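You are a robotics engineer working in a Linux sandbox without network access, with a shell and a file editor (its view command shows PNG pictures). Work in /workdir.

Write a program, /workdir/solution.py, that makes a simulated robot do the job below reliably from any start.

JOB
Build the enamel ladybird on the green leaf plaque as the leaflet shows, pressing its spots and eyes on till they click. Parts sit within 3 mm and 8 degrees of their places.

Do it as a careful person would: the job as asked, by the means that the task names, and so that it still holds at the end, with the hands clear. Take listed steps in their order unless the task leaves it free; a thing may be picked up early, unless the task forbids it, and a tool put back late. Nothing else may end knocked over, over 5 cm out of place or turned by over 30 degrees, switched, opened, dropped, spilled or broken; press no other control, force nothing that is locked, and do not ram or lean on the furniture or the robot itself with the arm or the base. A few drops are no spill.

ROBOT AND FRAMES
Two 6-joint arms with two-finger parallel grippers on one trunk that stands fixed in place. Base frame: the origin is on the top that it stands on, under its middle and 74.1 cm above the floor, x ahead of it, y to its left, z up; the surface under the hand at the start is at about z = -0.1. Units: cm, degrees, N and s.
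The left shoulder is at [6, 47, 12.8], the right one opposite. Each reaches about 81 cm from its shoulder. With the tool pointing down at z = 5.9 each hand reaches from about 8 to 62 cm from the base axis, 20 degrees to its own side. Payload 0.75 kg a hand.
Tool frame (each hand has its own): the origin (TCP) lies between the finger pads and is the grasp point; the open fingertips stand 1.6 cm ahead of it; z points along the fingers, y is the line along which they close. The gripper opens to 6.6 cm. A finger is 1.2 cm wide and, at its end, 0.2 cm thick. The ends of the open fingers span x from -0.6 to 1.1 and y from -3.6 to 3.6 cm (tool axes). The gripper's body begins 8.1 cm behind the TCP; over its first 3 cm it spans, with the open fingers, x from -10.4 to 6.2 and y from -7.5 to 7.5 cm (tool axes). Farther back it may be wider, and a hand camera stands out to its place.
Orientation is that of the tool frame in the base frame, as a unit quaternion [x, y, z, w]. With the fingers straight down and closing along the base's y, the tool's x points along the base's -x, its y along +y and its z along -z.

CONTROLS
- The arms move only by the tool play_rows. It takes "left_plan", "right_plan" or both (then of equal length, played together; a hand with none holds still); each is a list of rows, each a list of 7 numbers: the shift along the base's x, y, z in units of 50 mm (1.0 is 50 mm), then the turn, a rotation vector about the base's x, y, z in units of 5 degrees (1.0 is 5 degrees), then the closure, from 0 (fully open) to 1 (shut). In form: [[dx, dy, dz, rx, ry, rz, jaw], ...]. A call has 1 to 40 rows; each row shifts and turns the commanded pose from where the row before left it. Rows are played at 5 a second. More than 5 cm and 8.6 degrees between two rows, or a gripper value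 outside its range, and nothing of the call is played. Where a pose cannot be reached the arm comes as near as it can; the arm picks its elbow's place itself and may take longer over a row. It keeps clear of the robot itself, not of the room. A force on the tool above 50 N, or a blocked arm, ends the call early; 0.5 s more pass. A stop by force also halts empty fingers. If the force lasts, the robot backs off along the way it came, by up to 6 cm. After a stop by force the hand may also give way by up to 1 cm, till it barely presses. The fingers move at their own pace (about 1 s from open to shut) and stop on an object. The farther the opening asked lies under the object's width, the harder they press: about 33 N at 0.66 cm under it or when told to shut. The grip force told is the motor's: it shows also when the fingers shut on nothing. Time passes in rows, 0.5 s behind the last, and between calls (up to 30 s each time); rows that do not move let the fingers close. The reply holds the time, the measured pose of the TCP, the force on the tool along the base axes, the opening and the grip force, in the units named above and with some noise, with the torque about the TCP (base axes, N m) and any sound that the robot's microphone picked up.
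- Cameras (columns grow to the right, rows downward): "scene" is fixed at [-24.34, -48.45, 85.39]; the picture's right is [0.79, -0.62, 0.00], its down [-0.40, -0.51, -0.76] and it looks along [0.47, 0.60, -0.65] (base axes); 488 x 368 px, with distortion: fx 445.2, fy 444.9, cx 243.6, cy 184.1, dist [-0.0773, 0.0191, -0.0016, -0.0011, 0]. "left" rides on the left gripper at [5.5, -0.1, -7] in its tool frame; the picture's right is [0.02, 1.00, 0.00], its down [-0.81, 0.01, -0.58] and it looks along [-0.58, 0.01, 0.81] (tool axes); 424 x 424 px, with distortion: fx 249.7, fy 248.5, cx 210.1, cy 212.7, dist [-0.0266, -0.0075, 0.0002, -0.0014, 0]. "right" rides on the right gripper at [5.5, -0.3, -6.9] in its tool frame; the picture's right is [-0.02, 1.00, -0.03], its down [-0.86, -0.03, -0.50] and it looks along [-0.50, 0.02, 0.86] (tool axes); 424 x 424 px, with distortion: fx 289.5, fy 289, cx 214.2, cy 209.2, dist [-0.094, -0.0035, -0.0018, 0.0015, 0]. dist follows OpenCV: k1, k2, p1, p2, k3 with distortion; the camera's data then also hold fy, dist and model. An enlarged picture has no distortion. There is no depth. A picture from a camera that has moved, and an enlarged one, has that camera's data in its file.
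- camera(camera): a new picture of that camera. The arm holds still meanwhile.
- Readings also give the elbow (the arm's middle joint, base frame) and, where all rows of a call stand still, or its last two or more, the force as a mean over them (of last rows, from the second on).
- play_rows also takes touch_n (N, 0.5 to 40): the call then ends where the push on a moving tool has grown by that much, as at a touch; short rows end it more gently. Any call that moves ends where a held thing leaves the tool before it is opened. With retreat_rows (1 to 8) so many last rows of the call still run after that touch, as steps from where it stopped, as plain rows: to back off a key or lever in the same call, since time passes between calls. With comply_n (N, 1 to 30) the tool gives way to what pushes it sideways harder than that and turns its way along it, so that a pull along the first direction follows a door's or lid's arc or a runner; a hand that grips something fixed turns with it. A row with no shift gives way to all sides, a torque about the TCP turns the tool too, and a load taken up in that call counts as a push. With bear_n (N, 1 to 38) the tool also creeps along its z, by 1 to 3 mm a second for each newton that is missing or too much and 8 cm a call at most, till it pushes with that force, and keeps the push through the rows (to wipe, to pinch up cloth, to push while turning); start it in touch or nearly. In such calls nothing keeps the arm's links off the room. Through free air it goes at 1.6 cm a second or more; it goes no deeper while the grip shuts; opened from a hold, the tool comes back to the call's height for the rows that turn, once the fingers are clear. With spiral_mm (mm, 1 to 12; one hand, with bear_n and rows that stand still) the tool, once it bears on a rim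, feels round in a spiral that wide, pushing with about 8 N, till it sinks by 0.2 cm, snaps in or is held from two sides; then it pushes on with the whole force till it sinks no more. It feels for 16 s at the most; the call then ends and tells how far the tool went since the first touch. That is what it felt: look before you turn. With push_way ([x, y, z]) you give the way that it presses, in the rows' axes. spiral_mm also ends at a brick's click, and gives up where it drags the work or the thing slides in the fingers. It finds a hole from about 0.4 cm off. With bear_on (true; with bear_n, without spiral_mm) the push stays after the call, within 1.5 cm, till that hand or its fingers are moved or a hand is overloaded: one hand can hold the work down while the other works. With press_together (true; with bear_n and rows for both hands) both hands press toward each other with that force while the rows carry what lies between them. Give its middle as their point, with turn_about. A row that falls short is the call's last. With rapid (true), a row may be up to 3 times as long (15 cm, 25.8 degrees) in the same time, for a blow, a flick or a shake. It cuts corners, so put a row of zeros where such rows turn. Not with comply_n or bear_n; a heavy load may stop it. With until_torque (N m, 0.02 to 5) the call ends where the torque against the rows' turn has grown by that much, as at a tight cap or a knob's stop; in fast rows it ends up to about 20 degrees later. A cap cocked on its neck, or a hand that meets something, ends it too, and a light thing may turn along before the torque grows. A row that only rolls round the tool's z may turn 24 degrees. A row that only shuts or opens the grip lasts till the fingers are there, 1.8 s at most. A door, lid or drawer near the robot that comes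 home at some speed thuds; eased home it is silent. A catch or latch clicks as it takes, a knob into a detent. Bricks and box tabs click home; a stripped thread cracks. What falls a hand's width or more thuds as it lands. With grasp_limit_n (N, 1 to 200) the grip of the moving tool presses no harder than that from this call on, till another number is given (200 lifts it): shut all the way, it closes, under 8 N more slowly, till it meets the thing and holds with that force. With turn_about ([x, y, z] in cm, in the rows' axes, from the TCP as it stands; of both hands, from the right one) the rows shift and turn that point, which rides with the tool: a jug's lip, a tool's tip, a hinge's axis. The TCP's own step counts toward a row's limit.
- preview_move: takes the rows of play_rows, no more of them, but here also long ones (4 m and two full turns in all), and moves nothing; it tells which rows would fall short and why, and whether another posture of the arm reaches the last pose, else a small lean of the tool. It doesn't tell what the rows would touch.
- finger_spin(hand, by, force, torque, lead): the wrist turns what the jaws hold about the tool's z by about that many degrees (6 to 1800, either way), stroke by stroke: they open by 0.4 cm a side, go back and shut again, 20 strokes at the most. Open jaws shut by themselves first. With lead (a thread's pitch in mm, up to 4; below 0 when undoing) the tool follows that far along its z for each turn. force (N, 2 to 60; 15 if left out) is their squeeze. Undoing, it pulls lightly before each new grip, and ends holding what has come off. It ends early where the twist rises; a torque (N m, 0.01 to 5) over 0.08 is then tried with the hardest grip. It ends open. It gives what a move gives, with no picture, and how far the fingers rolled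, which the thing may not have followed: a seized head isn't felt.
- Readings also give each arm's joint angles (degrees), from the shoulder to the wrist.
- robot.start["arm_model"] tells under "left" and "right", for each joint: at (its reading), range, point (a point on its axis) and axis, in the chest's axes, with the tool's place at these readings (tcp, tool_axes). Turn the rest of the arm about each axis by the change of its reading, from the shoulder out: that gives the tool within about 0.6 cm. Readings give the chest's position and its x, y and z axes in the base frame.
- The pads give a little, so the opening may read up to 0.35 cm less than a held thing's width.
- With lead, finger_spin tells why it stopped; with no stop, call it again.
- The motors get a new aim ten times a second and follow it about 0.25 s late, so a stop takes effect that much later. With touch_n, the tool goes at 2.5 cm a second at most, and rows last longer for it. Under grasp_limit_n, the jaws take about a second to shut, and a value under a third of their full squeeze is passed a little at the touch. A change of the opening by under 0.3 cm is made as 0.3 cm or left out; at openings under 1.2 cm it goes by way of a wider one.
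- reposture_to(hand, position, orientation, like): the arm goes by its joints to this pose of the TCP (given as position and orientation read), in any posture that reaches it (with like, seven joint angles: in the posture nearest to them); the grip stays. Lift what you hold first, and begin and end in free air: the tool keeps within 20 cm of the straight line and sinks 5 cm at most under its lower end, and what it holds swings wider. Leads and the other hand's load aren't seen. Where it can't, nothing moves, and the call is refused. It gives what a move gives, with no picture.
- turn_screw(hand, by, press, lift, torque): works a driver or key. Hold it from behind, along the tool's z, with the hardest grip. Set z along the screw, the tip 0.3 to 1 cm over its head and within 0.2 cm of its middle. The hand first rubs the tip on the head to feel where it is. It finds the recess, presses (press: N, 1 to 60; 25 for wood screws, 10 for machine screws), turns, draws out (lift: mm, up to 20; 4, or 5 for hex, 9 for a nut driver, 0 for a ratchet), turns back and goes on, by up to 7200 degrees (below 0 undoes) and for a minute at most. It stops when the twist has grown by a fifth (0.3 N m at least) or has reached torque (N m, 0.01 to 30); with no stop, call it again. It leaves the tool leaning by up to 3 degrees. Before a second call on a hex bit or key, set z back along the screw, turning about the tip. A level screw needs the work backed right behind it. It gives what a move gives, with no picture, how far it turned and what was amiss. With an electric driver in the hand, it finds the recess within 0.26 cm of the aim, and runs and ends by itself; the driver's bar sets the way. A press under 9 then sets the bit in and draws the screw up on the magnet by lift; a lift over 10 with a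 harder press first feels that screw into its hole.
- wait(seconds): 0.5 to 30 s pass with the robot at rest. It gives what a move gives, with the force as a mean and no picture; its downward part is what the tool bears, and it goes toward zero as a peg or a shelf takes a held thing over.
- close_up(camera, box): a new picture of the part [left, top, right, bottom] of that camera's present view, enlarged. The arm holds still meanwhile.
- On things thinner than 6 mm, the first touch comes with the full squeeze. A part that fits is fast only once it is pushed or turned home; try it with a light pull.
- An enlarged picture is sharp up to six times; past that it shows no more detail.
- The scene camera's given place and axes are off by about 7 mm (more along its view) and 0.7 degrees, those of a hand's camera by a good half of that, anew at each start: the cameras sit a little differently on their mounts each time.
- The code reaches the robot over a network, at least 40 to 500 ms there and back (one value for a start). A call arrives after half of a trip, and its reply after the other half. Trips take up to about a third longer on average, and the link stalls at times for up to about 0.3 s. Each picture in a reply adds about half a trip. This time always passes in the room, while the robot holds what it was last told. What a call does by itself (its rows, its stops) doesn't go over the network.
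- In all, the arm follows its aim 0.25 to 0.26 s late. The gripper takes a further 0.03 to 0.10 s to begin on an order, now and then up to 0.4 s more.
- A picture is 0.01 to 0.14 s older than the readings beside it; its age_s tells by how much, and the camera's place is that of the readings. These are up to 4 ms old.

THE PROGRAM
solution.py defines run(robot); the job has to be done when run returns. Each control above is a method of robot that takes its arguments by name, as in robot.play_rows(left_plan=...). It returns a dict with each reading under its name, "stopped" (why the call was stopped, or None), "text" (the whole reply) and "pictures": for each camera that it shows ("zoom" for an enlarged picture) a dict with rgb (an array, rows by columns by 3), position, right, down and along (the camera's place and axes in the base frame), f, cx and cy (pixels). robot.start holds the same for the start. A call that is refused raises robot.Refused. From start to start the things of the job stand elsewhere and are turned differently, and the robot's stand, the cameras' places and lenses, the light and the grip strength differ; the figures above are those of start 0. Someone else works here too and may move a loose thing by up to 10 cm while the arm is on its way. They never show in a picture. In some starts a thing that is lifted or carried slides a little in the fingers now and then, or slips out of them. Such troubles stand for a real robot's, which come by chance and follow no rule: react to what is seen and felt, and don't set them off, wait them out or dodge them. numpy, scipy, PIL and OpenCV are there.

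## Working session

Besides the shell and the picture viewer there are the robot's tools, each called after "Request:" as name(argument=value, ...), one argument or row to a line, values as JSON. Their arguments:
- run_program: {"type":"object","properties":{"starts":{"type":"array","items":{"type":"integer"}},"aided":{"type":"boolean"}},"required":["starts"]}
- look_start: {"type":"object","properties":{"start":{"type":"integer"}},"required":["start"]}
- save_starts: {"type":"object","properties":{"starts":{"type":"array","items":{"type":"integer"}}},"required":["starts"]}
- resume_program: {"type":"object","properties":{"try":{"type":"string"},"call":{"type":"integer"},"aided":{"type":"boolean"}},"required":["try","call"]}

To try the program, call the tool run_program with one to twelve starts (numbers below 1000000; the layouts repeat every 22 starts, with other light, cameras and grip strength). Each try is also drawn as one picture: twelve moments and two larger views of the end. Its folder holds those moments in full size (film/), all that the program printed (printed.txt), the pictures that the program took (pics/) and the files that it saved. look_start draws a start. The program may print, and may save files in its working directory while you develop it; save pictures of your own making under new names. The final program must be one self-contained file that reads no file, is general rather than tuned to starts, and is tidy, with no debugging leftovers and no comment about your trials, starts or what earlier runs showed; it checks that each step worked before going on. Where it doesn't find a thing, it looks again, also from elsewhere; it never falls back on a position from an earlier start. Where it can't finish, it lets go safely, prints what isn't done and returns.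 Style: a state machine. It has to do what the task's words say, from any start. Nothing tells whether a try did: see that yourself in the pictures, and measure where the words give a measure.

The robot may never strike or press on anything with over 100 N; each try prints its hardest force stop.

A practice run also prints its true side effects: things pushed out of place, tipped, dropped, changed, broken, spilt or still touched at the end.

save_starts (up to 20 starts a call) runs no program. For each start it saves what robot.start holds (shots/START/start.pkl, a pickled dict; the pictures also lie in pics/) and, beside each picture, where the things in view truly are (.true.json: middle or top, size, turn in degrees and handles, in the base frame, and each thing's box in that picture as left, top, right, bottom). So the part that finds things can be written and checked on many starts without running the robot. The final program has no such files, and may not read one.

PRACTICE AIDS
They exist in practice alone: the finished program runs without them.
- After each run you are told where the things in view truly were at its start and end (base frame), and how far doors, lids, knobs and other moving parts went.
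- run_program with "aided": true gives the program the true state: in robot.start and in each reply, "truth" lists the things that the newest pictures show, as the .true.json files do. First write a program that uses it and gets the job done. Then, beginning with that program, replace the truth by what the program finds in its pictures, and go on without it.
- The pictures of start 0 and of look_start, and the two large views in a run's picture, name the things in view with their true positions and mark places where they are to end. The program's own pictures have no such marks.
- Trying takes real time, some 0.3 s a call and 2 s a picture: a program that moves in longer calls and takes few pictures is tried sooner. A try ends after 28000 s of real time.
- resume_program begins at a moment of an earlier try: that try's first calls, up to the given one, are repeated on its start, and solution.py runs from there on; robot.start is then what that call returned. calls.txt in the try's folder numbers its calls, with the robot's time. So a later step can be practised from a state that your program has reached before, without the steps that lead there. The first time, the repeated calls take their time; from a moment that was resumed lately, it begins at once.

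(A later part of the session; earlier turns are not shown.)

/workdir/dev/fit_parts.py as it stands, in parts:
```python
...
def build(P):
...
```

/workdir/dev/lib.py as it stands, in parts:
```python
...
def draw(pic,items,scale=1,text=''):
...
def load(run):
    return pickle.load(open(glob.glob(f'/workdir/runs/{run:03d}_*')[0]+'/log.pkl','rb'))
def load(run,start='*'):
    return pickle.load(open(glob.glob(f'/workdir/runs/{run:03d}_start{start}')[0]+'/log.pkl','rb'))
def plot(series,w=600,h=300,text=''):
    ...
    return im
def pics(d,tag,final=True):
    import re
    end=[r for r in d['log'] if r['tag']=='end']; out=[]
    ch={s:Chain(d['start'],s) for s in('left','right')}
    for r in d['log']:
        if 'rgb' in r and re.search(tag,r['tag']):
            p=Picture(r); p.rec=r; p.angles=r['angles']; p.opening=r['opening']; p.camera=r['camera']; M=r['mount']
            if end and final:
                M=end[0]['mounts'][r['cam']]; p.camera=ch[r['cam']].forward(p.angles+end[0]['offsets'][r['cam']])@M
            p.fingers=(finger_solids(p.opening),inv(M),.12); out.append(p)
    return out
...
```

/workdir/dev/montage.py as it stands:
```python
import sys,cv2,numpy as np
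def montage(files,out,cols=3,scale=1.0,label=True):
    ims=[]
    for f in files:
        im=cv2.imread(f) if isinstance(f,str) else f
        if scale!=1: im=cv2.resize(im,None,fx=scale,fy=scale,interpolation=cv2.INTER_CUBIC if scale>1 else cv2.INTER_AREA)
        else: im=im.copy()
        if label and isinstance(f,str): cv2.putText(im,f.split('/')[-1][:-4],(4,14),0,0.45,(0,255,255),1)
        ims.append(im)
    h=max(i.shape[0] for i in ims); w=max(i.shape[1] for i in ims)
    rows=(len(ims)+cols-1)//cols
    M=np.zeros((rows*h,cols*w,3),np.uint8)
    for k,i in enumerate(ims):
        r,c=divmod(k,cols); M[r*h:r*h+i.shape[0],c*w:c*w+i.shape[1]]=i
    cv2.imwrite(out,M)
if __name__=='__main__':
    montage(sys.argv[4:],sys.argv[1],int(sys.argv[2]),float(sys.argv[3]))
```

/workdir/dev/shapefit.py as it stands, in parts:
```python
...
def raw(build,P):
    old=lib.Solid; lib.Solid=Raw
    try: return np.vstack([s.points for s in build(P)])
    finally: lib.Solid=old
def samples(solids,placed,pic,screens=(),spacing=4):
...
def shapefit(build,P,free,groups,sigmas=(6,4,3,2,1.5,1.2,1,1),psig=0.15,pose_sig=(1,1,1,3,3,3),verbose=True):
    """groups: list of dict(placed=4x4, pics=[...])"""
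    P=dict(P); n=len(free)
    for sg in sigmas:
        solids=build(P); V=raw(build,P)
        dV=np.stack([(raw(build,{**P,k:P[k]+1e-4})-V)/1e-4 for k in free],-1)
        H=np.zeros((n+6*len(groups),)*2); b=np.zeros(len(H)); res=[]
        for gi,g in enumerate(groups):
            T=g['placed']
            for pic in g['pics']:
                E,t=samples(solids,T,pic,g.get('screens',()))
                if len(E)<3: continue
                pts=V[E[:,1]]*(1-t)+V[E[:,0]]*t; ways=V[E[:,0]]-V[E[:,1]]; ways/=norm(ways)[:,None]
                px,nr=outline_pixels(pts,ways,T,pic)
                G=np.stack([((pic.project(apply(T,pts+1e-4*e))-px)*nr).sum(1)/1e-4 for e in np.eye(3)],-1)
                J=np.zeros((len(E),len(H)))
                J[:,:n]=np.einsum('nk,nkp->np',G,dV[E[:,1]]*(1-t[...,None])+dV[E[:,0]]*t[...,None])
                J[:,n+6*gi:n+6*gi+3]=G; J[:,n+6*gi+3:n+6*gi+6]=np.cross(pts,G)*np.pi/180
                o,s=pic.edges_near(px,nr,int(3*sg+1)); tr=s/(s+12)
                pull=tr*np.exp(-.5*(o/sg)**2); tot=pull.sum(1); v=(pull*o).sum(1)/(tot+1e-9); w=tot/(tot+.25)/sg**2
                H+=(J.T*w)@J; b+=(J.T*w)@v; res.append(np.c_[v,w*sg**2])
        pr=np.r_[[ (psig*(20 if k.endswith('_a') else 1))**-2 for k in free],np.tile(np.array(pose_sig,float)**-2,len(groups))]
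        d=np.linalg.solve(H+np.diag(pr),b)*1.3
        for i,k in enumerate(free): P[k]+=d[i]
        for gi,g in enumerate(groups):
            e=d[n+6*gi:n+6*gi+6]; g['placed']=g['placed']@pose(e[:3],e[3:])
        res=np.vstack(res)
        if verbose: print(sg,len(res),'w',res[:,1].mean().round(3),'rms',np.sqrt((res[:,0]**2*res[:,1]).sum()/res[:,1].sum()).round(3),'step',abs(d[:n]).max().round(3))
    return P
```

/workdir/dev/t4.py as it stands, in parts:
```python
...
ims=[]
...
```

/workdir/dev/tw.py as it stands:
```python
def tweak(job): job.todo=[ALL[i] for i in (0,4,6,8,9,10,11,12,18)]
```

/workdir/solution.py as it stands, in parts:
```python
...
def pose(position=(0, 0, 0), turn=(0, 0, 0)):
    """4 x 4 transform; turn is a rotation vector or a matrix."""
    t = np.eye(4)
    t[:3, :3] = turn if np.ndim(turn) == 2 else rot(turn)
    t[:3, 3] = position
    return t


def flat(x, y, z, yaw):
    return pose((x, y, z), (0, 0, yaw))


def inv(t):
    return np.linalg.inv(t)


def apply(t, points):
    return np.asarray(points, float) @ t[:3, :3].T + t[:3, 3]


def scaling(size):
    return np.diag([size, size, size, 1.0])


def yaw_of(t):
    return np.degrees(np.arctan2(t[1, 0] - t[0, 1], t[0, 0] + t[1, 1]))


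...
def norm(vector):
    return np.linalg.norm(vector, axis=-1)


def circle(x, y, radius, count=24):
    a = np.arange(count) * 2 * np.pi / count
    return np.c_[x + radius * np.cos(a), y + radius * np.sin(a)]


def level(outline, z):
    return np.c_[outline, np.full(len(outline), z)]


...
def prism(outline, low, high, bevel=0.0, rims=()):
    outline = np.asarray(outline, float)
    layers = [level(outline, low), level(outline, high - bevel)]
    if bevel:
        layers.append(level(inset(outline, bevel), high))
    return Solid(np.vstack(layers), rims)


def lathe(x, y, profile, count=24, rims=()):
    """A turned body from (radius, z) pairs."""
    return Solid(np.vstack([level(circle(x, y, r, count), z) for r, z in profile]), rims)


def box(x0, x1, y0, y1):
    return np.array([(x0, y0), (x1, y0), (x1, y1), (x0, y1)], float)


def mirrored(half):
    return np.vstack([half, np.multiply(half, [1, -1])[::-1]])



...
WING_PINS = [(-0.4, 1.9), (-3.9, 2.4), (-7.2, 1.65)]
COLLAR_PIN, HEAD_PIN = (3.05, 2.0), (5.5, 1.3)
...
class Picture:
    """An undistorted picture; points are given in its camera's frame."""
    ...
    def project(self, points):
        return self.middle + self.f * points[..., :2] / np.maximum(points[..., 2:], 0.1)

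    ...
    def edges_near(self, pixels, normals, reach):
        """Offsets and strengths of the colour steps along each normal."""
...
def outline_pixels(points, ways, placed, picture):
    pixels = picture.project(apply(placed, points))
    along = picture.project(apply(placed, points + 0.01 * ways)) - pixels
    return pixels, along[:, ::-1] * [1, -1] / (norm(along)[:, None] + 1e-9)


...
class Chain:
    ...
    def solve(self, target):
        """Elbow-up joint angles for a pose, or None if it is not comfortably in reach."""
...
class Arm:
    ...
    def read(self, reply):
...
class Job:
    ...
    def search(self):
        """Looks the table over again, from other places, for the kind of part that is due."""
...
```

Request:
run_program(
  starts=[1],
  aided=true,
)

```text
start 1: the program crashed; ended at 0 s after 0 calls; force stops 0; side effects: none; picture: runs/012_start1/film.png
truly, at the start (base frame, cm): leaf plaque middle [36.3, 17.1, 1.1], turned -95.0 degrees; ladybird leg middle [39.1, 54.2, -0.3], turned -9.0 degrees; ladybird leg middle [34.6, 48.6, -0.3], turned -3.0 degrees; ladybird leg middle [39.8, 40.0, -0.3], turned -5.0 degrees; ladybird leg middle [51.8, 48.6, -0.3], turned 19.0 degrees; ladybird leg middle [45.5, 46.7, -0.3], turned -41.0 degrees; ladybird leg middle [47.6, 41.0, -0.3], turned -6.0 degrees; ladybird feeler middle [39.4, 33.8, -0.3], turned 21.0 degrees; ladybird feeler middle [49.4, 35.2, -0.3], turned -16.0 degrees; right wing case middle [30.3, -3.1, -0.3], turned 95.0 degrees; left wing case middle [29.4, -13.5, -0.3], turned 88.0 degrees; ladybird collar middle [42.3, -5.3, -0.3], turned -64.0 degrees; ladybird head middle [40.8, -16.1, -0.3], turned -65.0 degrees; ladybird spot middle [23.9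, 54.6, -0.1], turned 68.0 degrees; ladybird spot middle [25.6, 46.1, -0.1], turned 54.0 degrees; ladybird spot middle [49.8, -13.5, -0.1], turned 99.0 degrees
truly, at the end (base frame, cm): leaf plaque middle [36.3, 17.1, 1.1], turned -95.0 degrees; ladybird leg middle [39.1, 54.2, -0.3], turned -9.0 degrees; ladybird leg middle [34.6, 48.6, -0.3], turned -3.0 degrees; ladybird leg middle [39.8, 40.0, -0.3], turned -5.0 degrees; ladybird leg middle [51.8, 48.6, -0.3], turned 19.0 degrees; ladybird leg middle [45.5, 46.7, -0.3], turned -41.0 degrees; ladybird leg middle [47.6, 41.0, -0.3], turned -6.0 degrees; ladybird feeler middle [39.4, 33.8, -0.3], turned 21.0 degrees; ladybird feeler middle [49.4, 35.2, -0.3], turned -16.0 degrees; right wing case middle [30.3, -3.1, -0.3], turned 95.0 degrees; left wing case middle [29.4, -13.5, -0.3], turned 88.0 degrees; ladybird collar middle [42.3, -5.3, -0.3], turned -64.0 degrees; ladybird head middle [40.8, -16.1, -0.3], turned -65.0 degrees; ladybird spot middle [23.9, 54.6, -0.1], turned 68.0 degrees; ladybird spot middle [25.6, 46.1, -0.1], turned 54.0 degrees; ladybird spot middle [49.8, -13.5, -0.1], turned 99.0 degrees
Traceback (most recent call last):
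  File "solution.py", line 1627, in <module>
    for _n in USUAL+ODD: traced(_n)
                         ~~~~~~^^^^
  File "solution.py", line 1614, in traced
    f=getattr(Job,name)
AttributeError: type object 'Job' has no attribute 'inspect'
```

```bash
cd /workdir && sed -i 's/^for _n in USUAL+ODD: traced(_n)/for _n in USUAL+ODD:\n    if hasattr(Job,_n): traced(_n)/' dev/trace.py && cat > dev/build.sh <<'E'
#!/bin/bash
# build.sh [tweak files...]: traced build
cd /workdir; cat src/*.py dev/trace.py "$@" > solution.py; mkdir -p /tmp/smoke; cd /tmp/smoke; python3 /workdir/solution.py
E
dev/build.sh dev/tw.py
```

```text
(no output)
```

Request:
run_program(
  starts=[1],
  aided=true,
)

```text
start 1: the program ran to its end; ended at 1185 s after 825 calls; force stops 0; side effects: lb eye0 on the floor; picture: runs/013_start1/film.png
truly, at the start (base frame, cm): leaf plaque middle [36.3, 17.1, 1.1], turned -95.0 degrees; ladybird leg middle [39.1, 54.2, -0.3], turned -9.0 degrees; ladybird leg middle [34.6, 48.6, -0.3], turned -3.0 degrees; ladybird leg middle [39.8, 40.0, -0.3], turned -5.0 degrees; ladybird leg middle [51.8, 48.6, -0.3], turned 19.0 degrees; ladybird leg middle [45.5, 46.7, -0.3], turned -41.0 degrees; ladybird leg middle [47.6, 41.0, -0.3], turned -6.0 degrees; ladybird feeler middle [39.4, 33.8, -0.3], turned 21.0 degrees; ladybird feeler middle [49.4, 35.2, -0.3], turned -16.0 degrees; right wing case middle [30.3, -3.1, -0.3], turned 95.0 degrees; left wing case middle [29.4, -13.5, -0.3], turned 88.0 degrees; ladybird collar middle [42.3, -5.3, -0.3], turned -64.0 degrees; ladybird head middle [40.8, -16.1, -0.3], turned -65.0 degrees; ladybird spot middle [23.9, 54.6, -0.1], turned 68.0 degrees; ladybird spot middle [25.6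, 46.1, -0.1], turned 54.0 degrees; ladybird spot middle [49.8, -13.5, -0.1], turned 99.0 degrees
truly, at the end (base frame, cm): leaf plaque middle [36.3, 17.1, 1.1], turned -95.0 degrees; ladybird leg middle [38.3, 23.3, 0.6], turned 57.0 degrees; ladybird leg middle [34.6, 48.6, -0.3], turned -3.0 degrees; ladybird leg middle [33.0, 10.3, 0.6], turned -96.0 degrees; ladybird leg middle [51.8, 48.6, -0.3], turned 19.0 degrees; ladybird leg middle [45.5, 46.7, -0.3], turned -41.0 degrees; ladybird leg middle [47.6, 41.0, -0.3], turned -6.0 degrees; ladybird feeler middle [45.7, 18.8, 0.6], turned 24.0 degrees; ladybird feeler middle [49.4, 35.2, -0.3], turned -16.0 degrees; right wing case middle [32.3, 14.4, 1.8], turned -94.0 degrees; left wing case middle [32.7, 20.3, 1.8], turned -95.0 degrees; ladybird collar middle [39.5, 16.8, 1.8], turned -94.0 degrees; ladybird head middle [42.7, 16.5, 1.8], turned -95.0 degrees; ladybird spot middle [36.0, 19.1, 3.2], turned -1.0 degrees; ladybird spot middle [25.6, 46.1, -0.1], turned 54.0 degrees; ladybird spot middle [49.8, -13.5, -0.1], turned 99.0 degrees
682 relocate 18; 693 relocate 18; 704 relocate 18; 715 relocate 18; 726 relocate 18; 757 lost 18; 757 relocate 18; 766 relocate 18; 777 relocate 18; 788 relocate 18; 799 relocate 18; 807 relocate 18; 818 relocate 18; Not done: eye
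855s real
```

```bash
cd /workdir && cut -c1-330 runs/013_start1/trace.txt | head -230
```

```text
[0] 0s prepare (0, 'leg')
[14] 10s find_plaque (0, 'leg')
[16] 13s calibrate (0, 'leg')
[-0.19  0.15  0.07 -1.21  1.59  1.7  -0.62  0.19  0.8  -0.12 -0.06 -0.01 -0.17 -0.06 -0.03  2.08 -0.8   1.35  0.21 -0.4  -0.69 -0.33  0.07  0.06 -0.93  1.05 35.95 17.47 -4.2 ] [3. 3. 4. 3. 4. 3. 5. 6. 5. 5. 4. 5. 5. 5. 1. 4. 2. 2. 1. 5.]
[53] 62s survey (0, 'leg')
   2 ['collar 42,-5 1.86', 'eye 13,27 1.67', 'eye 47,-12 1.63', 'feeler 39,34 1.77', 'feeler 49,36 1.72', 'head 41,-16 1.76', 'left wing case 29,-13 1.73', 'leg 38,55 1.81', 'leg 39,40 1.78', 'leg 45,47 1.77', 'leg 51,49 1.75', 'leg 34,49 1.71', 'leg 47,41 1.59', 'right wing case 30,-3 1.88', 'spot 23,55 1.84', 'spot 50,-13 1.82
[103] 128s choose (0, 'leg')
   left [38.47 54.6  -0.42] yaw -9 grip 0 lean -0 None
[103] 128s pick (0, 'leg')
  #107 _sight_loose sup 0.79/184 x [-0.01  0.01  0.    0.34]
  #110 _sight_loose sup 0.82/211 x [-0.01 -0.05  0.02 -0.73]
  lower gate 1.00: 12@183 14@149 8@122 3@113 2@99 6@86 9@68 5@59 4@39 8@19 20@-8 turned [-0.14  0.66 -0.38] stretch 34
  #121 _sight_loose sup 0.79/197 x [-0.01  0.    0.02  0.22]
  jaws 0.00 -> 0.64 [ 0.05 -0.03  0.04 -0.14 -0.03  0.26]
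  #126 _sight_held sup 0.95/131 x [-0.01  0.02  0.03  0.63 -1.26  0.64]
[125] 141s fit (0, 'leg')
  #129 _sight_plaque sup 0.84/372 x [-0.01 -0.    0.    0.05]
  #132 _sight_held sup 0.92/130 x [-0.    0.01  0.01 -0.31 -0.97  0.45]
  #133 _sight_plaque sup 0.84/312 x [-0.03 -0.03  0.02 -0.09]
  lower gate 0.79: 2@144 7@112 14@90 12@76 7@68 7@60 9@59 10@53 11@48 1@37 3@23 2@6 3@-13 turned [-0.16  0.08 -0.15] stretch 40
[144] 161s release (0, 'leg')
  jaws 1.35 -> 1.33 [ 0.01  0.01  0.02  0.01 -0.08 -0.03]
[147] 165s check (0, 'leg')
  #150 _sight_plaque sup 0.79/530 x [ 0.02 -0.02  0.    0.18]
  #151 check sup 0.86/182 x [ 0.01  0.07 -0.08  0.6   1.38 -1.54]
[150] 167s choose (4, 'leg')
   left [39.24 40.47 -0.42] yaw -4 grip 0 lean -0 None
[150] 167s pick (4, 'leg')
  #154 _sight_loose sup 0.79/203 x [-0.03 -0.03 -0.02 -0.05]
  #157 _sight_loose sup 0.93/204 x [ 0.02 -0.06  0.03 -0.68]
  lower gate 1.00: 2@185 8@146 15@113 24@95 12@98 6@93 13@93 6@86 2@81 6@69 9@55 17@27 7@11 2@2 turned [0.08 0.81 0.03] stretch 35
  #171 _sight_loose sup 0.86/205 x [-0.02 -0.01  0.02  0.03]
  jaws 0.00 -> 0.64 [ 0.07  0.04  0.04 -0.04 -0.14  0.12]
  #176 _sight_held sup 0.94/140 x [-0.09 -0.05  0.05  0.65 -1.24 -1.74]
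[175] 184s fit (4, 'leg')
  #178 _sight_plaque sup 0.87/424 x [ 0.02  0.07 -0.01 -0.12]
  #181 _sight_held sup 0.88/139 x [-0.11 -0.    0.   -0.18  1.68  0.29]
  #182 _sight_plaque sup 0.86/369 x [-0.02 -0.01  0.03 -0.03]
  lower gate 0.91: 11@162 33@113 13@103 13@96 5@93 10@93 12@95 4@94 11@95 5@94 3@90 3@75 4@61 4@62 3@48 1@42 1@42 1@43 2@42 2@42 2@41 2@41 2@41 2@40 turned [-0.03 -0.03 -0.  ] stretch 46
[204] 206s release (4, 'leg')
  jaws 1.35 -> 1.33 [-0.1   0.16 -0.64  0.44  0.34  0.01]
[207] 209s check (4, 'leg')
  #210 _sight_plaque sup 0.76/625 x [ 0.03  0.03 -0.01  0.04]
  #211 check sup 0.92/171 x [ 0.    0.09 -0.13 -1.01  0.75 -0.55]
[210] 211s choose (6, 'feeler')
   left [38.95 34.26 -0.42] yaw -158 grip 180 lean -0 None
[210] 211s pick (6, 'feeler')
  #214 _sight_loose sup 0.73/184 x [-0.01 -0.02 -0.    0.16]
  #217 _sight_loose sup 0.64/183 x [-0.04 -0.02  0.   -0.63]
  lower gate 1.00: 17@181 2@133 4@100 15@69 10@40 4@25 22@21 0@7 8@4 turned [0.16 0.39 0.35] stretch 36
  #226 _sight_loose sup 0.74/184 x [-0.05  0.   -0.03  0.08]
  jaws 0.00 -> 0.64 [-0.02 -0.04 -0.01 -0.22 -0.14  0.1 ]
  #231 _sight_held sup 0.88/104 x [-0.05  0.    0.01  1.79 -0.19 -0.92]
[230] 224s fit (6, 'feeler')
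  #233 _sight_plaque sup 0.80/176 x [-0.02 -0.04 -0.03 -0.17]
  #236 _sight_held sup 0.79/106 x [-0.05  0.04  0.    0.74 -0.4  -2.12]
  #237 _sight_plaque sup 0.89/123 x [-0.   -0.01 -0.02  0.25]
  lower gate 0.91: 1@160 5@123 2@107 19@75 15@69 13@63 10@58 7@54 7@54 5@39 4@39 4@37 1@36 1@35 2@35 3@34 7@34 7@34 turned [ 0.38  0.81 -0.69] stretch 49
[253] 243s release (6, 'feeler')
  jaws 1.35 -> 1.33 [ 0.43 -0.17 -0.64 -0.45 -1.01  0.05]
[256] 247s check (6, 'feeler')
  #259 _sight_plaque sup 0.79/653 x [ 0.01 -0.02 -0.   -0.37]
  #260 check sup 0.88/155 x [-0.13 -0.04 -0.26  0.47 -1.82  0.69]
[259] 249s choose (8, 'left wing case')
   right [ 29.41 -13.06  -0.38] yaw 179 grip 0 lean -0 [19.06  3.75]
[259] 249s pick (8, 'left wing case')
  #264 _sight_loose sup 0.97/220 x [-0.02  0.09  0.02  0.02]
  #267 _sight_loose sup 0.90/242 x [-0.01  0.01  0.05  0.06]
  lower gate 1.00: 24@182 6@152 8@131 2@121 3@114 6@114 4@101 7@93 6@89 1@83 2@75 3@55 15@27 11@13 7@-3 turned [-0.62  0.3   0.29] stretch 42
  #282 _sight_loose sup 0.95/243 x [-0.02 -0.02  0.03 -0.02]
  jaws 0.00 -> 5.68 [ 0.    0.02  0.   -0.15 -0.24 -0.09]
  #287 _sight_held sup 0.97/221 x [ 0.01  0.01  0.01 -0.68 -0.07 -0.49]
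[286] 270s lay_aside (8, 'left wing case')
  #289 _sight_held sup 0.96/223 x [ 0.02  0.   -0.01 -0.8  -0.18 -0.47]
  lower gate -1.00: 13@96 13@55 9@9 4@-1 turned [-0.03 -0.01  0.45] stretch 50
[297] 282s choose (8, 'left wing case')
   left [15.98  0.04 -0.37] yaw -91 grip 180 lean -0 None
[297] 282s pick (8, 'left wing case')
  #302 _sight_loose sup 0.97/189 x [ 0.03  0.    0.05 -0.17]
  #305 _sight_loose sup 0.94/208 x [-0.03  0.04  0.05  0.06]
  lower gate 1.00: 10@194 7@170 9@142 3@121 8@109 8@98 19@74 18@54 7@49 22@46 3@34 3@24 7@18 6@11 2@-2 turned [ 0.2   0.03 -0.42] stretch 48
  #320 _sight_loose sup 0.99/213 x [ 0.04 -0.   -0.01 -0.14]
  jaws 0.00 -> 5.68 [ 0.02  0.01 -0.02 -0.06 -0.01 -0.08]
  #325 _sight_held sup 0.99/195 x [-0.02  0.01  0.04  0.27  0.86  0.31]
[324] 301s fit (8, 'left wing case')
  #327 _sight_plaque sup 0.86/209 x [ 0.05 -0.08 -0.01  0.18]
  #330 _sight_held sup 0.99/192 x [-0.05  0.03  0.04 -0.38  0.44  0.56]
  #331 _sight_plaque sup 0.87/335 x [-0.04  0.    0.03  0.11]
  lower gate 1.79: 13@258 15@204 14@187 4@191 7@186 3@186 15@186 4@183 7@173 3@162 7@153 8@150 1@137 1@128 2@124 2@114 1@101 4@89 1@75 2@62 4@42 4@34 4@14 4@7 5@4 turned [0.49 0.56 0.19] stretch 39
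[354] 329s release (8, 'left wing case')
  jaws 6.46 -> 6.47 [-0.02 -0.13 -0.03 -0.26 -0.01  0.08]
[357] 332s check (8, 'left wing case')
  #360 _sight_plaque sup 0.88/832 x [ 0.   -0.   -0.01  0.16]
  #361 check sup 1.00/179 x [-0.03 -0.02  0.05 -0.25 -0.18 -0.16]
[360] 333s choose (9, 'right wing case')
   right [30.24 -2.69 -0.37] yaw -174 grip 0 lean -0 [14.48 -3.32]
[360] 333s pick (9, 'right wing case')
  #365 _sight_loose sup 0.99/182 x [-0.03  0.04  0.05 -0.02]
  #368 _sight_loose sup 0.99/192 x [-0.02  0.02  0.03 -0.04]
  lower gate 1.00: 27@194 7@158 14@122 24@86 23@59 5@47 5@34 7@14 21@14 11@13 9@11 10@-8 turned [-1.19  0.49  0.56] stretch 51
  #380 _sight_loose sup 1.00/199 x [ 0.02 -0.    0.01  0.03]
  jaws 0.00 -> 5.68 [-0.05 -0.08 -0.09 -0.24 -0.    0.04]
  #385 _sight_held sup 0.99/182 x [-0.06 -0.02 -0.02 -0.48  0.22  0.26]
[384] 356s lay_aside (9, 'right wing case')
  #387 _sight_held sup 1.00/183 x [-0.07 -0.02 -0.01 -0.23  0.03  0.25]
  lower gate -1.00: 19@92 20@36 9@8 2@9 14@8 15@8 15@8 10@8 10@8 9@8 8@8 turned [-0.27  0.1   0.67] stretch 49
[402] 373s choose (9, 'right wing case')
   left [18.    0.08 -0.37] yaw 6 grip 180 lean -0 None
[402] 373s pick (9, 'right wing case')
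  #407 _sight_loose sup 0.99/188 x [0.08 0.08 0.09 0.97]
  #410 _sight_loose sup 0.98/208 x [ 0.04  0.01  0.03 -0.05]
  lower gate 1.00: 4@185 1@144 2@123 3@109 18@87 9@83 4@77 1@74 3@69 22@66 8@63 6@61 7@58 6@41 3@17 14@-12 turned [-0.12  0.09  0.02] stretch 49
  #426 _sight_loose sup 0.96/214 x [-0.    0.01 -0.02 -0.03]
  jaws 0.00 -> 5.65 [ 0.09  0.03  0.01  0.02 -0.21  0.23]
  #431 _sight_held sup 0.99/203 x [ 0.06 -0.02  0.08  0.18 -0.15 -0.34]
[430] 397s fit (9, 'right wing case')
  #433 _sight_plaque sup 0.86/112 x [ 0.03 -0.    0.01 -0.08]
  #436 _sight_held sup 0.97/197 x [ 0.04 -0.01  0.09  0.05 -0.4  -0.3 ]
  #437 _sight_plaque sup 0.89/128 x [-0.03  0.04 -0.   -0.38]
  lower gate 0.80: 19@175 14@129 18@94 11@88 8@83 5@91 13@86 2@85 8@83 4@82 5@76 6@71 2@63 3@54 2@44 3@35 2@25 0@13 3@5 3@-1 turned [-0.21 -0.04  0.54] stretch 43
[455] 428s release (9, 'right wing case')
  jaws 6.46 -> 6.47 [-0.05  0.08 -0.05  0.1   0.08  0.01]
[458] 431s check (9, 'right wing case')
  #461 _sight_plaque sup 0.85/717 x [ 0.01 -0.01  0.02  0.14]
  #462 check sup 0.98/186 x [ 0.    0.05  0.01 -0.38  0.13  0.32]
[461] 433s choose (10, 'collar')
   right [42.12 -4.8  -0.41] yaw -63 grip -90 lean -0 [15.12 -1.48]
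[461] 433s pick (10, 'collar')
  #466 _sight_loose sup 0.97/204 x [ 0.05 -0.02  0.02  0.1 ]
  #469 _sight_loose sup 0.96/230 x [-0.03  0.02  0.03  0.05]
  lower gate 1.00: 22@172 18@170 17@133 3@115 11@112 3@97 14@97 11@96 4@93 7@89 7@73 8@60 11@41 7@27 14@9 3@-5 turned [-0.12  0.05 -0.03] stretch 56
  #485 _sight_loose sup 0.93/234 x [ 0.01 -0.01  0.02  0.01]
  jaws 0.00 -> 1.88 [-0.01 -0.01 -0.02  0.01 -0.09 -0.02]
  #490 _sight_held sup 0.92/180 x [-0.04 -0.    0.01 -0.17  0.06  0.13]
[489] 455s lay_aside (10, 'collar')
  #492 _sight_held sup 0.88/181 x [-0.04 -0.01  0.   -0.63  0.3   0.41]
  lower gate -1.00: 50@59 7@20 12@5 11@3 turned [0.05 0.04 0.12] stretch 50
[499] 467s choose (10, 'collar')
   left [18.05  0.1  -0.4 ] yaw -64 grip -90 lean -0 None
[499] 467s pick (10, 'collar')
  #504 _sight_loose sup 0.97/205 x [-0.02  0.09  0.03  0.03]
  #507 _sight_loose sup 0.96/224 x [-0.03  0.    0.06  0.  ]
  lower gate 1.00: 21@161 25@104 4@89 2@69 9@71 9@59 10@54 7@39 6@2 turned [ 0.6   0.1  -0.08] stretch 50
  #516 _sight_loose sup 0.90/228 x [ 0.03 -0.01 -0.01 -0.29]
  jaws 0.00 -> 1.88 [ 0.02 -0.08  0.02 -0.19 -0.11 -0.01]
  #521 _sight_held sup 0.94/141 x [ 0.11  0.02  0.03 -2.49  1.08  0.01]
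[520] 487s fit (10, 'collar')
  #523 _sight_plaque sup 0.84/428 x [-0.02  0.02 -0.04  0.15]
  #526 _sight_held sup 0.94/137 x [ 0.11  0.02  0.09 -2.11  0.13  0.17]
  #527 _sight_plaque sup 0.79/321 x [ 0.01  0.01  0.01 -0.01]
  lower gate 0.45: 26@107 25@58 10@46 6@38 4@31 2@27 3@22 3@21 6@4 turned [0.24 0.59 0.06] stretch 47
[534] 509s release (10, 'collar')
  jaws 2.70 -> 2.7 [-0.02 -0.04 -0.07  0.   -0.2   0.08]
[537] 512s check (10, 'collar')
  #540 _sight_plaque sup 0.85/838 x [ 0.   -0.03  0.   -0.03]
  #541 check sup 0.90/163 x [ 0.01 -0.02 -0.02 -0.61  0.8   0.15]
[540] 514s choose (11, 'head')
   right [ 40.85 -15.6   -0.38] yaw 116 grip 90 lean -0 [12.23 -2.78]
[540] 514s pick (11, 'head')
  #545 _sight_loose sup 0.95/250 x [-0.04 -0.03  0.1  -0.03]
  #548 _sight_loose sup 0.94/280 x [ 0.03 -0.02  0.03 -0.09]
  lower gate 1.00: 12@161 20@115 12@91 4@63 1@37 23@37 5@27 7@17 8@12 5@-0 turned [-0.35  0.38  0.38] stretch 48
  #558 _sight_loose sup 0.93/288 x [-0.    0.01  0.02 -0.01]
  jaws 0.00 -> 3.86 [-0.08  0.   -0.02 -0.37  0.03 -0.17]
  #563 _sight_held sup 0.96/260 x [-0.02 -0.02 -0.03 -0.67 -0.68  0.13]
[562] 534s lay_aside (11, 'head')
  #565 _sight_held sup 0.95/257 x [-0.01 -0.02 -0.04 -0.73 -0.77  0.05]
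  lower gate -1.00: 28@84 31@17 6@9 18@11 14@9 11@9 11@8 2@8 3@7 5@6 5@6 turned [0.63 0.07 0.61] stretch 50
[579] 550s choose (11, 'head')
   left [17.95 -0.01 -0.38] yaw -64 grip -90 lean -0 None
[579] 550s pick (11, 'head')
  #584 _sight_loose sup 0.89/240 x [0.   0.03 0.05 0.96]
  #587 _sight_loose sup 0.94/265 x [-0.03  0.    0.07 -0.57]
  lower gate 1.00: 20@187 23@131 1@115 7@115 2@96 5@84 9@63 22@36 9@23 8@14 11@14 15@15 3@5 turned [ 0.96  0.24 -0.35] stretch 50
  #600 _sight_loose sup 0.97/273 x [0.02 0.01 0.02 0.06]
  jaws 0.00 -> 3.86 [-0.01  0.01  0.03  0.13  0.02  0.23]
  #605 _sight_held sup 0.98/239 x [-0.03 -0.01  0.02 -0.15  0.91  0.05]
[604] 571s fit (11, 'head')
  #607 _sight_plaque sup 0.78/536 x [ 0.02  0.01 -0.05  0.11]
  #610 _sight_held sup 0.96/238 x [-0.02 -0.01  0.02 -0.12  0.7   0.03]
  #611 _sight_plaque sup 0.79/415 x [-0.02  0.01  0.   -0.02]
  lower gate 1.10: 23@164 23@119 10@106 7@97 4@86 4@85 4@84 4@70 4@61 6@42 4@26 5@2 turned [0.13 0.08 0.1 ] stretch 49
[621] 596s release (11, 'head')
  jaws 4.66 -> 4.67 [-0.04 -0.09 -0.06 -0.28  0.07  0.1 ]
[624] 599s check (11, 'head')
  #627 _sight_plaque sup 0.87/854 x [0.01 0.01 0.01 0.04]
  #628 check sup 0.99/233 x [-0.01 -0.    0.15  1.07  1.14  0.29]
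[627] 600s choose (12, 'spot')
   left [23.24 54.82 -0.28] yaw 30 grip 30 lean -0 None
[627] 600s pick (12, 'spot')
  #631 _sight_loose sup 0.58/237 x [-0.02  0.01 -0.01  0.  ]
  #634 _sight_loose sup 0.59/288 x [ 0.04  0.09 -0.06 -0.  ]
  lower gate 1.00: 32@166 23@114 30@75 8@55 6@38 11@23 7@2 turned [-0.11  0.24  0.53] stretch 21
  #641 _sight_loose sup 0.90/303 x [ 0.06  0.04 -0.18  0.  ]
  jaws 0.00 -> 1.94 [-0.02 -0.01  0.   -0.07  0.17  0.04]
  #646 _sight_held sup 0.87/271 x [ 0.    0.06  0.04  0.48 -0.3  -0.  ]
[645] 617s fit (12, 'spot')
  #648 _sight_plaque sup 0.76/441 x [ 0.01  0.   -0.12 -0.09]
  #651 _sight_held sup 0.89/273 x [ 0.    0.06  0.03  0.46 -0.28  0.  ]
  #652 _sight_plaque sup 0.73/366 x [-0.05 -0.05  0.13  0.08]
  lower gate 0.63: 6@119 12@87 13@65 1@62 12@54 9@42 5@38 4@29 10@19 10@14 9@9 11@4 turned [ 0.02 -0.15  0.29] stretch 42
[662] 643s press (12, 'spot')
  push 6 [-0.01  0.01 -0.21  0.08 -0.03 -0.06] [0.5 1.8 4.9] 1.94
  push 12 [ 0.01 -0.02 -0.02 -0.03 -0.03 -0.  ] [ 4.9 -2.3 12.5] 1.94
  push 18 [-0.01  0.   -0.02  0.01  0.02 -0.  ] [ 5.9 -3.2 17.9] 1.94
  push 24 [-0.08  0.07 -0.34 -0.    0.07  0.14] [ 7.7 -4.2 18.2] 1.94
  push 30 [-0.06  0.06 -0.24  0.29  0.11 -0.14] [ 4.8 -2.2 19.4] 1.94
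  push 36 [-0.01 -0.   -0.01  0.01  0.01 -0.  ] [ 4.9 -3.8 24.7] 1.94
  push 42 [-0.01  0.   -0.01  0.02  0.03 -0.2 ] [ 5.5 -4.1 29.1] 1.94
  push 0 [-0.    0.02  0.07  0.16  0.25  0.19] [ 1.7 -0.2 -4.4] 1.94
[670] 707s release (12, 'spot')
  jaws 2.80 -> 2.84 [-0.29 -0.01  0.01  0.24  0.53 -0.09]
[673] 711s check (12, 'spot')
  #676 _sight_plaque sup 0.71/813 x [ 0.02  0.03 -0.01  0.03]
  #677 check sup 0.93/303 x [ 0.1   0.01 -0.33  0.69  1.17  1.  ]
[676] 712s choose (18, 'eye')
   left [13.45 27.01 -0.27] yaw 0 grip 0 lean -0 None
[676] 713s pick (18, 'eye')
  #680 _sight_loose sup 0.58/220 x [-0.02  0.05  0.01 -0.  ]
  #683 _sight_loose sup 0.50/264 x [-0.06 -0.02 -0.02  0.  ]
[682] 718s relocate (18, 'eye')
   2 ['eye 13,27 1.71', 'eye 47,-12 1.63', 'feeler 49,36 1.72', 'leg 45,47 1.77', 'leg 51,49 1.75', 'leg 34,49 1.71', 'leg 47,41 1.59', 'spot 50,-13 1.82', 'spot 50,-3 1.75', 'spot 25,46 1.70', 'spot 46,-1 1.59', 'spot 30,44 1.45']
[687] 723s choose (18, 'eye')
   left [13.35 27.21 -0.27] yaw 0 grip 0 lean -0 None
[687] 723s pick (18, 'eye')
  #691 _sight_loose sup 0.66/209 x [ 0.06 -0.16 -0.02  0.  ]
  #694 _sight_loose sup 0.48/265 x [-0.05  0.   -0.03  0.  ]
[693] 728s relocate (18, 'eye')
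   2 ['eye 13,27 1.75', 'eye 47,-12 1.63', 'feeler 49,36 1.72', 'leg 45,47 1.77', 'leg 51,49 1.75', 'leg 34,49 1.71', 'leg 47,41 1.59', 'spot 50,-13 1.82', 'spot 50,-3 1.75', 'spot 25,46 1.70', 'spot 46,-1 1.59', 'spot 30,44 1.45']
[698] 734s choose (18, 'eye')
```

```bash
cd /workdir; ls -l --time-style=full-iso runs/011_*/pics/000_left.png runs/011_*/log.pkl | cut -c30-; sed -n '/^\[731\]/,/^\[766\]/p' runs/013_start1/trace.txt | cut -c1-250;  cd runs/013_start1/ov; python3 ../../../dev/montage.py /workdir/view/m.png 4 0.85 0121* 0181* 0182* 0236* 0641* 0651* 0652* 0677* 0680* 0683* $(ls 07[45]* | tail -2)
```

```text
4597 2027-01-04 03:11:02.838218571 +0000 runs/011_start0/log.pkl
9784 1970-01-01 00:00:00.000000000 +0000 runs/011_start0/pics/000_left.png
4608 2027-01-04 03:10:59.878218446 +0000 runs/011_start11/log.pkl
8068 1970-01-01 00:00:00.000000000 +0000 runs/011_start11/pics/000_left.png
4601 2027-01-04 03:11:22.570219403 +0000 runs/011_start15/log.pkl
1876 1970-01-01 00:00:00.000000000 +0000 runs/011_start15/pics/000_left.png
1290 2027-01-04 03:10:00.694215950 +0000 runs/011_start21/log.pkl
9155 1970-01-01 00:00:00.000000000 +0000 runs/011_start21/pics/000_left.png
4601 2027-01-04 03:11:03.218218587 +0000 runs/011_start3/log.pkl
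2809 1970-01-01 00:00:00.000000000 +0000 runs/011_start3/pics/000_left.png
1199 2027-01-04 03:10:01.015857612 +0000 runs/011_start4/log.pkl
5932 1970-01-01 00:00:00.000000000 +0000 runs/011_start4/pics/000_left.png
[731] 765s choose (18, 'eye')
   left [13.35 27.18 -0.27] yaw 0 grip 0 lean -0 None
[731] 765s pick (18, 'eye')
  #735 _sight_loose sup 0.68/211 x [ 0.05 -0.13  0.    0.  ]
  #738 _sight_loose sup 0.50/265 x [-0.06 -0.03  0.    0.  ]
  lower gate 1.00: 6@193 3@151 9@114 20@86 12@78 26@70 7@69 3@69 14@63 5@57 3@50 5@42 1@31 1@16 4@1 turned [-0.08 -0.11  0.86] stretch 23
  #753 _sight_loose sup 0.57/270 x [ 0.    0.02 -0.02 -0.  ]
  jaws 0.00 -> 1.51 [-0.04  0.05 -0.09  0.27  0.18  0.04]
  #758 _sight_held sup 0.35/220 x [ 0.1  -0.11 -0.02 -0.36 -0.17 -0.  ]
[757] 782s lost (18, 'eye')
[757] 782s relocate (18, 'eye')
  SOUND 761 heard: thud, thud
   2 ['eye 47,-12 1.63', 'feeler 49,36 1.72', 'leg 45,47 1.77', 'leg 51,49 1.75', 'leg 34,49 1.71', 'leg 47,41 1.59', 'spot 50,-13 1.82', 'spot 50,-3 1.75', 'spot 25,46 1.70', 'spot 46,-1 1.59', 'spot 30,44 1.45']
[762] 787s choose (18, 'eye')
   right [ 46.57 -11.99  -0.27] yaw -0 grip 0 lean -12 [16.    0.01]
[762] 787s pick (18, 'eye')
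  #767 _sight_loose sup 0.46/186 x [-0.16 -0.04  0.01  0.  ]
[766] 794s relocate (18, 'eye')
```

View /workdir/view/m.png

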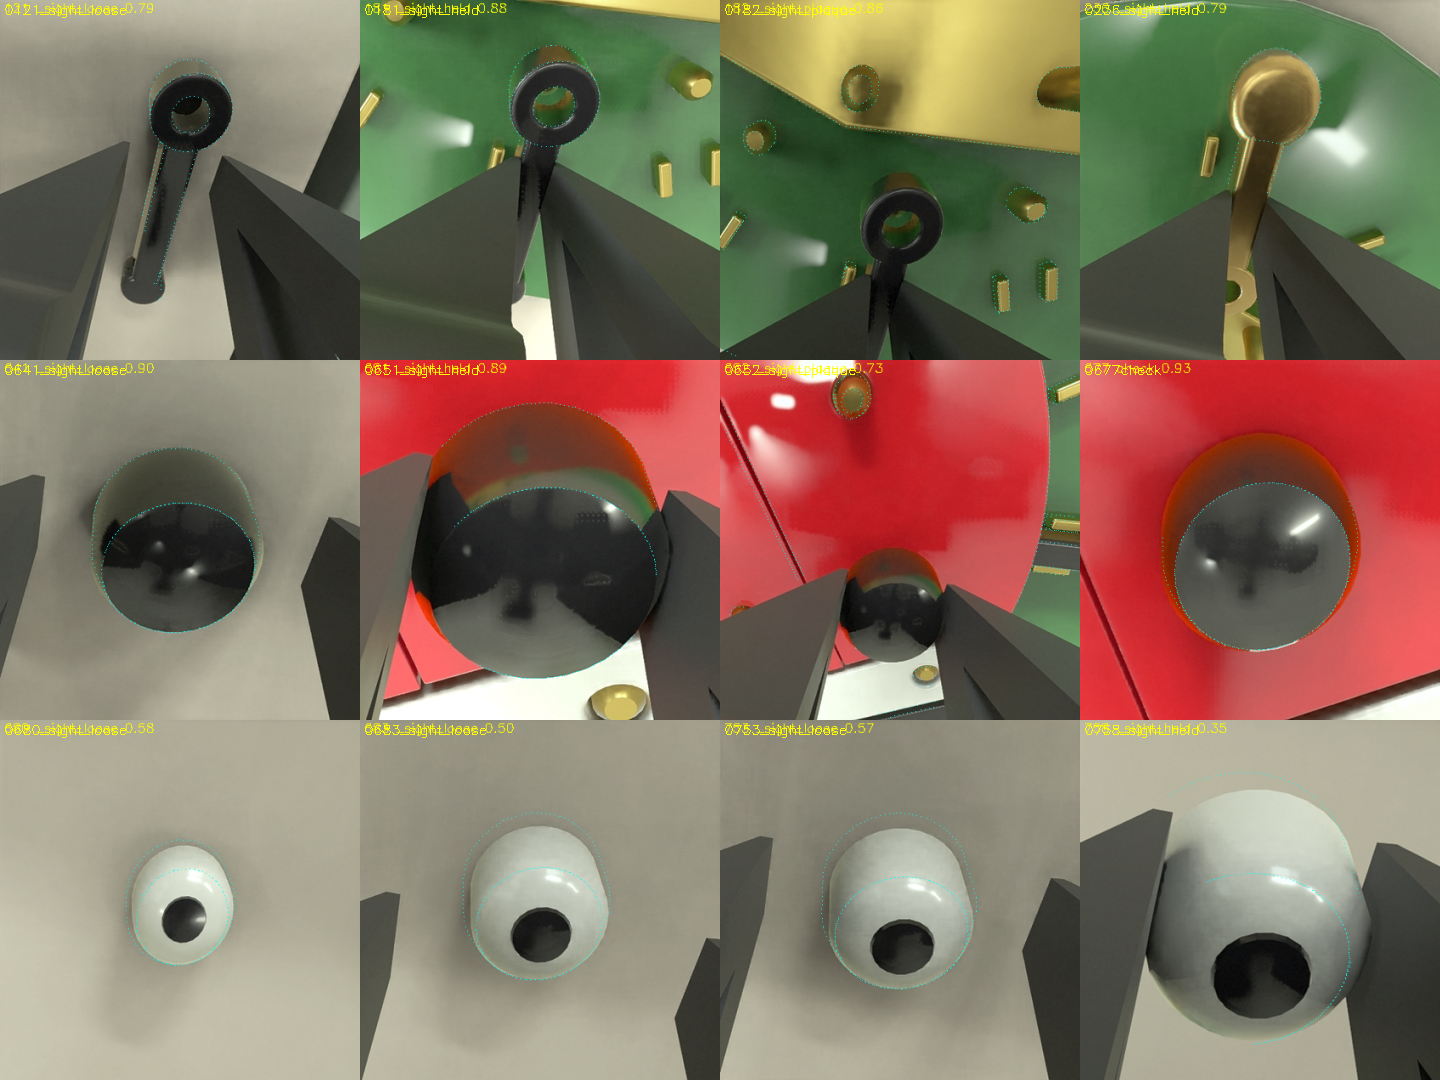

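```bash
cd /workdir
python3 - <<'E'
s=open('/workdir/dev/lib.py').read()
s=s.replace('''    return pickle.load(open(glob.glob(f'/workdir/runs/{run:03d}_start{start}')[0]+'/log.pkl','rb'))''','''    f=glob.glob(f'/workdir/runs/{run:03d}_start{start}')[0]; d=pickle.load(open(f+'/log.pkl','rb')); d['dir']=f; return d''')
s=s.replace('''        if 'rgb' in r and re.search(tag,r['tag']):
            p=Picture(r);''','''        if 'f' in r and re.search(tag,r['tag']) and test(r):
            p=Picture(r if 'rgb' in r else dict(r,rgb=cv2.imread(f"{d['dir']}/pics/{r['n']:03d}_zoom.png")[:,:,::-1])); p.side=r['cam']; p.n=r.get('n');''').replace("def pics(d,tag,final=True):","def pics(d,tag,test=lambda r:True,final=True):")
open('/workdir/dev/lib.py','w').write(s)
E
cat > dev/fit_parts2.py <<'E'
from shapefit import *
def mfit(build,P,free,groups,sigmas,show=None):
    """groups: dict(pose (nominal->world), pics)"""
    P=dict(P); n=len(free); allp=[(gi,p) for gi,g in enumerate(groups) for p in g['pics']]
    N=n+3*len(groups)+3*len(allp); E0=np.zeros((len(allp),3)); P0=dict(P)
    for sgc in sigmas:
        solids=build(P); V=raw(build,P); dV=np.stack([(raw(build,{**P,k:P[k]+1e-4})-V)/1e-4 for k in free],-1)
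        H=np.zeros((N,N)); b=np.zeros(N); res=[]
        for pi,(gi,pic) in enumerate(allp):
            T=inv(pic.camera)@groups[gi]['pose']@pose(E0[pi]); pic.T=T; zoom=pic.f/T[2,3]; sg=max(1.,sgc*zoom)
            E,t=samples(solids,T,pic,[pic.fingers])
            if len(E)<3: continue
            pts=V[E[:,1]]*(1-t)+V[E[:,0]]*t; ways=V[E[:,0]]-V[E[:,1]]; ways/=norm(ways)[:,None]
            px,nr=outline_pixels(pts,ways,T,pic)
            G=np.stack([((pic.project(apply(T,pts+1e-4*e))-px)*nr).sum(1)/1e-4 for e in np.eye(3)],-1)
            J=np.zeros((len(E),N)); J[:,:n]=np.einsum('nk,nkp->np',G,dV[E[:,1]]*(1-t[...,None])+dV[E[:,0]]*t[...,None])
            a=n+3*gi; J[:,a:a+2]=G[:,:2]; J[:,a+2]=np.cross(pts,G)[:,2]*np.pi/180; a=n+3*len(groups)+3*pi; J[:,a:a+3]=G
            o,s=pic.edges_near(px,nr,int(3*sg+1)); tr=s/(s+12)
            pull=tr*np.exp(-.5*(o/sg)**2); tot=pull.sum(1); v=(pull*o).sum(1)/(tot+1e-9); w=tot/(tot+.25)/sg**2*.2
            H+=(J.T*w)@J; b+=(J.T*w)@v; res.append(np.c_[v,w*sg**2*5])
        pr=np.r_[[.1**-2]*n,np.tile([1,1,.1],len(groups)),[.04**-2]*(3*len(allp))]; x=np.r_[[P[k]-P0[k] for k in free],[0]*(3*len(groups)),E0.ravel()]
        d=np.linalg.solve(H+np.diag(pr),b-pr*x)
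        for i,k in enumerate(free): P[k]+=d[i]
        for gi,g in enumerate(groups): e=d[n+3*gi:][:3]; g['pose']=g['pose']@flat(e[0],e[1],0,e[2])
        E0+=d[n+3*len(groups):].reshape(-1,3)
    res=np.vstack(res); print(len(allp),'w',res[:,1].mean().round(3),{k:round(float(v),3) for k,v in P.items()},E0.mean(0),E0.std(0))
    if show is not None:
        for gi,p in allp[:3]: show.append(draw(p,[(build(P),p.T,[p.fingers])]))
    return P
def groups(name,runs):
    G=[]
    for run,st in runs:
        d=load(run,st); last=None
        for p in pics(d,'_sight_loose',lambda r:r['kind']==name):
            if last is None or norm((p.rec['pose']-last)[:3,3])>1: G.append(dict(pics=[]))
            last=p.rec['pose']; G[-1]['pics'].insert(0,p); G[-1]['pose']=flat(*last[:2,3],p.rec['table'],yaw_of(last))@scaling(p.rec['size'])
    return G
def dome(P): return [(P['R'],0)]+[(P['R']*np.cos(a),P['h']+P['d']*np.sin(a)) for a in np.radians(np.arange(0,81,10))]
def spot(P): return [lathe(0,0,dome(P),32)]
def eye(P): return [lathe(0,0,dome(P),32),prism(circle(0,0,P['p']),1.0,P['H'])]
def pl(o,holes,P): return prism(o,0,P['H'],rims=[level(circle(x,y,P['hole']),P['H']) for x,y in holes])
def limb(P): return [pl(circle(0,0,P['R'],32),[(0,0)],P),prism(box(.65,P['L']-P['F']+.1,-P['w'],P['w']),0,P['Hs']),prism(circle(P['L'],0,P['F'],32),0,P['Hf'],0.02)]
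def wing(side):
    def f(P):
        a=np.linspace(np.arccos((P['front']-P['cx'])/P['A']),np.pi-.016,28)
        return [pl(np.vstack([(P['front'],P['in']),np.c_[P['A']*np.cos(a)+P['cx'],P['B']*np.sin(a)][:-1],(P['cx']-P['A'],P['in'])])*[1,side],[(x,side*y) for x,y in WING_PINS],P)]
    return f
def collar(P): return [pl(mirrored([(P['x0'],P['y0']),(P['x1'],P['y1']),(P['x2'],P['y2'])]),mirrored([COLLAR_PIN]),P)]
def head(P):
    a=np.radians(np.linspace(-90,90,25)); return [pl(np.c_[P['x0']+P['A']*np.cos(a),P['B']*np.sin(a)],mirrored([HEAD_PIN]),P)]
M={'spot':(spot,dict(R=.97,h=.8,d=.65)),'eye':(eye,dict(R=.77,h=.8,d=.55,p=.33,H=1.4)),
 'leg':(limb,dict(R=.74,hole=.345,H=.98,L=4.9,F=.53,w=.33,Hs=.95,Hf=.91)),'feeler':(limb,dict(R=.74,hole=.345,H=.98,L=4.2,F=.695,w=.33,Hs=.95,Hf=.91)),
 'left wing case':(wing(1),{'front':1.94,'in':.09,'cx':-2.43,'A':6.785,'B':5.565,'H':1.07,'hole':.345}),'right wing case':(wing(-1),{'front':1.94,'in':.09,'cx':-2.43,'A':6.785,'B':5.565,'H':1.07,'hole':.345}),
 'collar':(collar,dict(x0=2.124,y0=4.16,x1=3.245,y1=3.676,x2=4.026,y2=2.845,H=1.02,hole=.345)),'head':(head,dict(x0=4.213,A=3.772,B=2.792,H=1.05,hole=.345))}
if __name__=='__main__':
    runs=eval(sys.argv[1]); ims=[]
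    for name,(b,P) in M.items():
        print(name,end=' '); mfit(b,P,list(P),groups(name,runs),([.2,.15,.12,.1,.08] if name in('spot','eye') else [])+[.06,.05,.04,.03,.03,.02,.02,.015,.015,.01,.01],ims if name in('spot','eye','leg') else None)
    montage(ims[0::3]+ims[2::3],'view/m.png',3)
E
python3 dev/fit_parts2.py "[(13,1)]"
```

```text
spot [ WARN:0@0.340] global loadsave.cpp:275 findDecoder imread_('/workdir/runs/013_start1/pics/631_zoom.png'): can't open/read file: check file path/integrity
Traceback (most recent call last):
  File "/workdir/dev/fit_parts2.py", line 58, in <module>
    print(name,end=' '); mfit(b,P,list(P),groups(name,runs),([.2,.15,.12,.1,.08] if name in('spot','eye') else [])+[.06,.05,.04,.03,.03,.02,.02,.015,.015,.01,.01],ims if name in('spot','eye','leg') else None)
                                          ~~~~~~^^^^^^^^^^^
  File "/workdir/dev/fit_parts2.py", line 34, in groups
    for p in pics(d,'_sight_loose',lambda r:r['kind']==name):
             ~~~~^^^^^^^^^^^^^^^^^^^^^^^^^^^^^^^^^^^^^^^^^^^
  File "/workdir/dev/lib.py", line 35, in pics
    p=Picture(r if 'rgb' in r else dict(r,rgb=cv2.imread(f"{d['dir']}/pics/{r['n']:03d}_zoom.png")[:,:,::-1])); p.side=r['cam']; p.n=r.get('n'); p.rec=r; p.angles=r['angles']; p.opening=r['opening']; p.camera=r['camera']; M=r['mount']
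                                              ~~~~~~~~~~~~~~~~~~~~~~~~~~~~~~~~~~~~~~~~~~~~~~~~~~~~^^^^^^^^^^
TypeError: 'NoneType' object is not subscriptable
```

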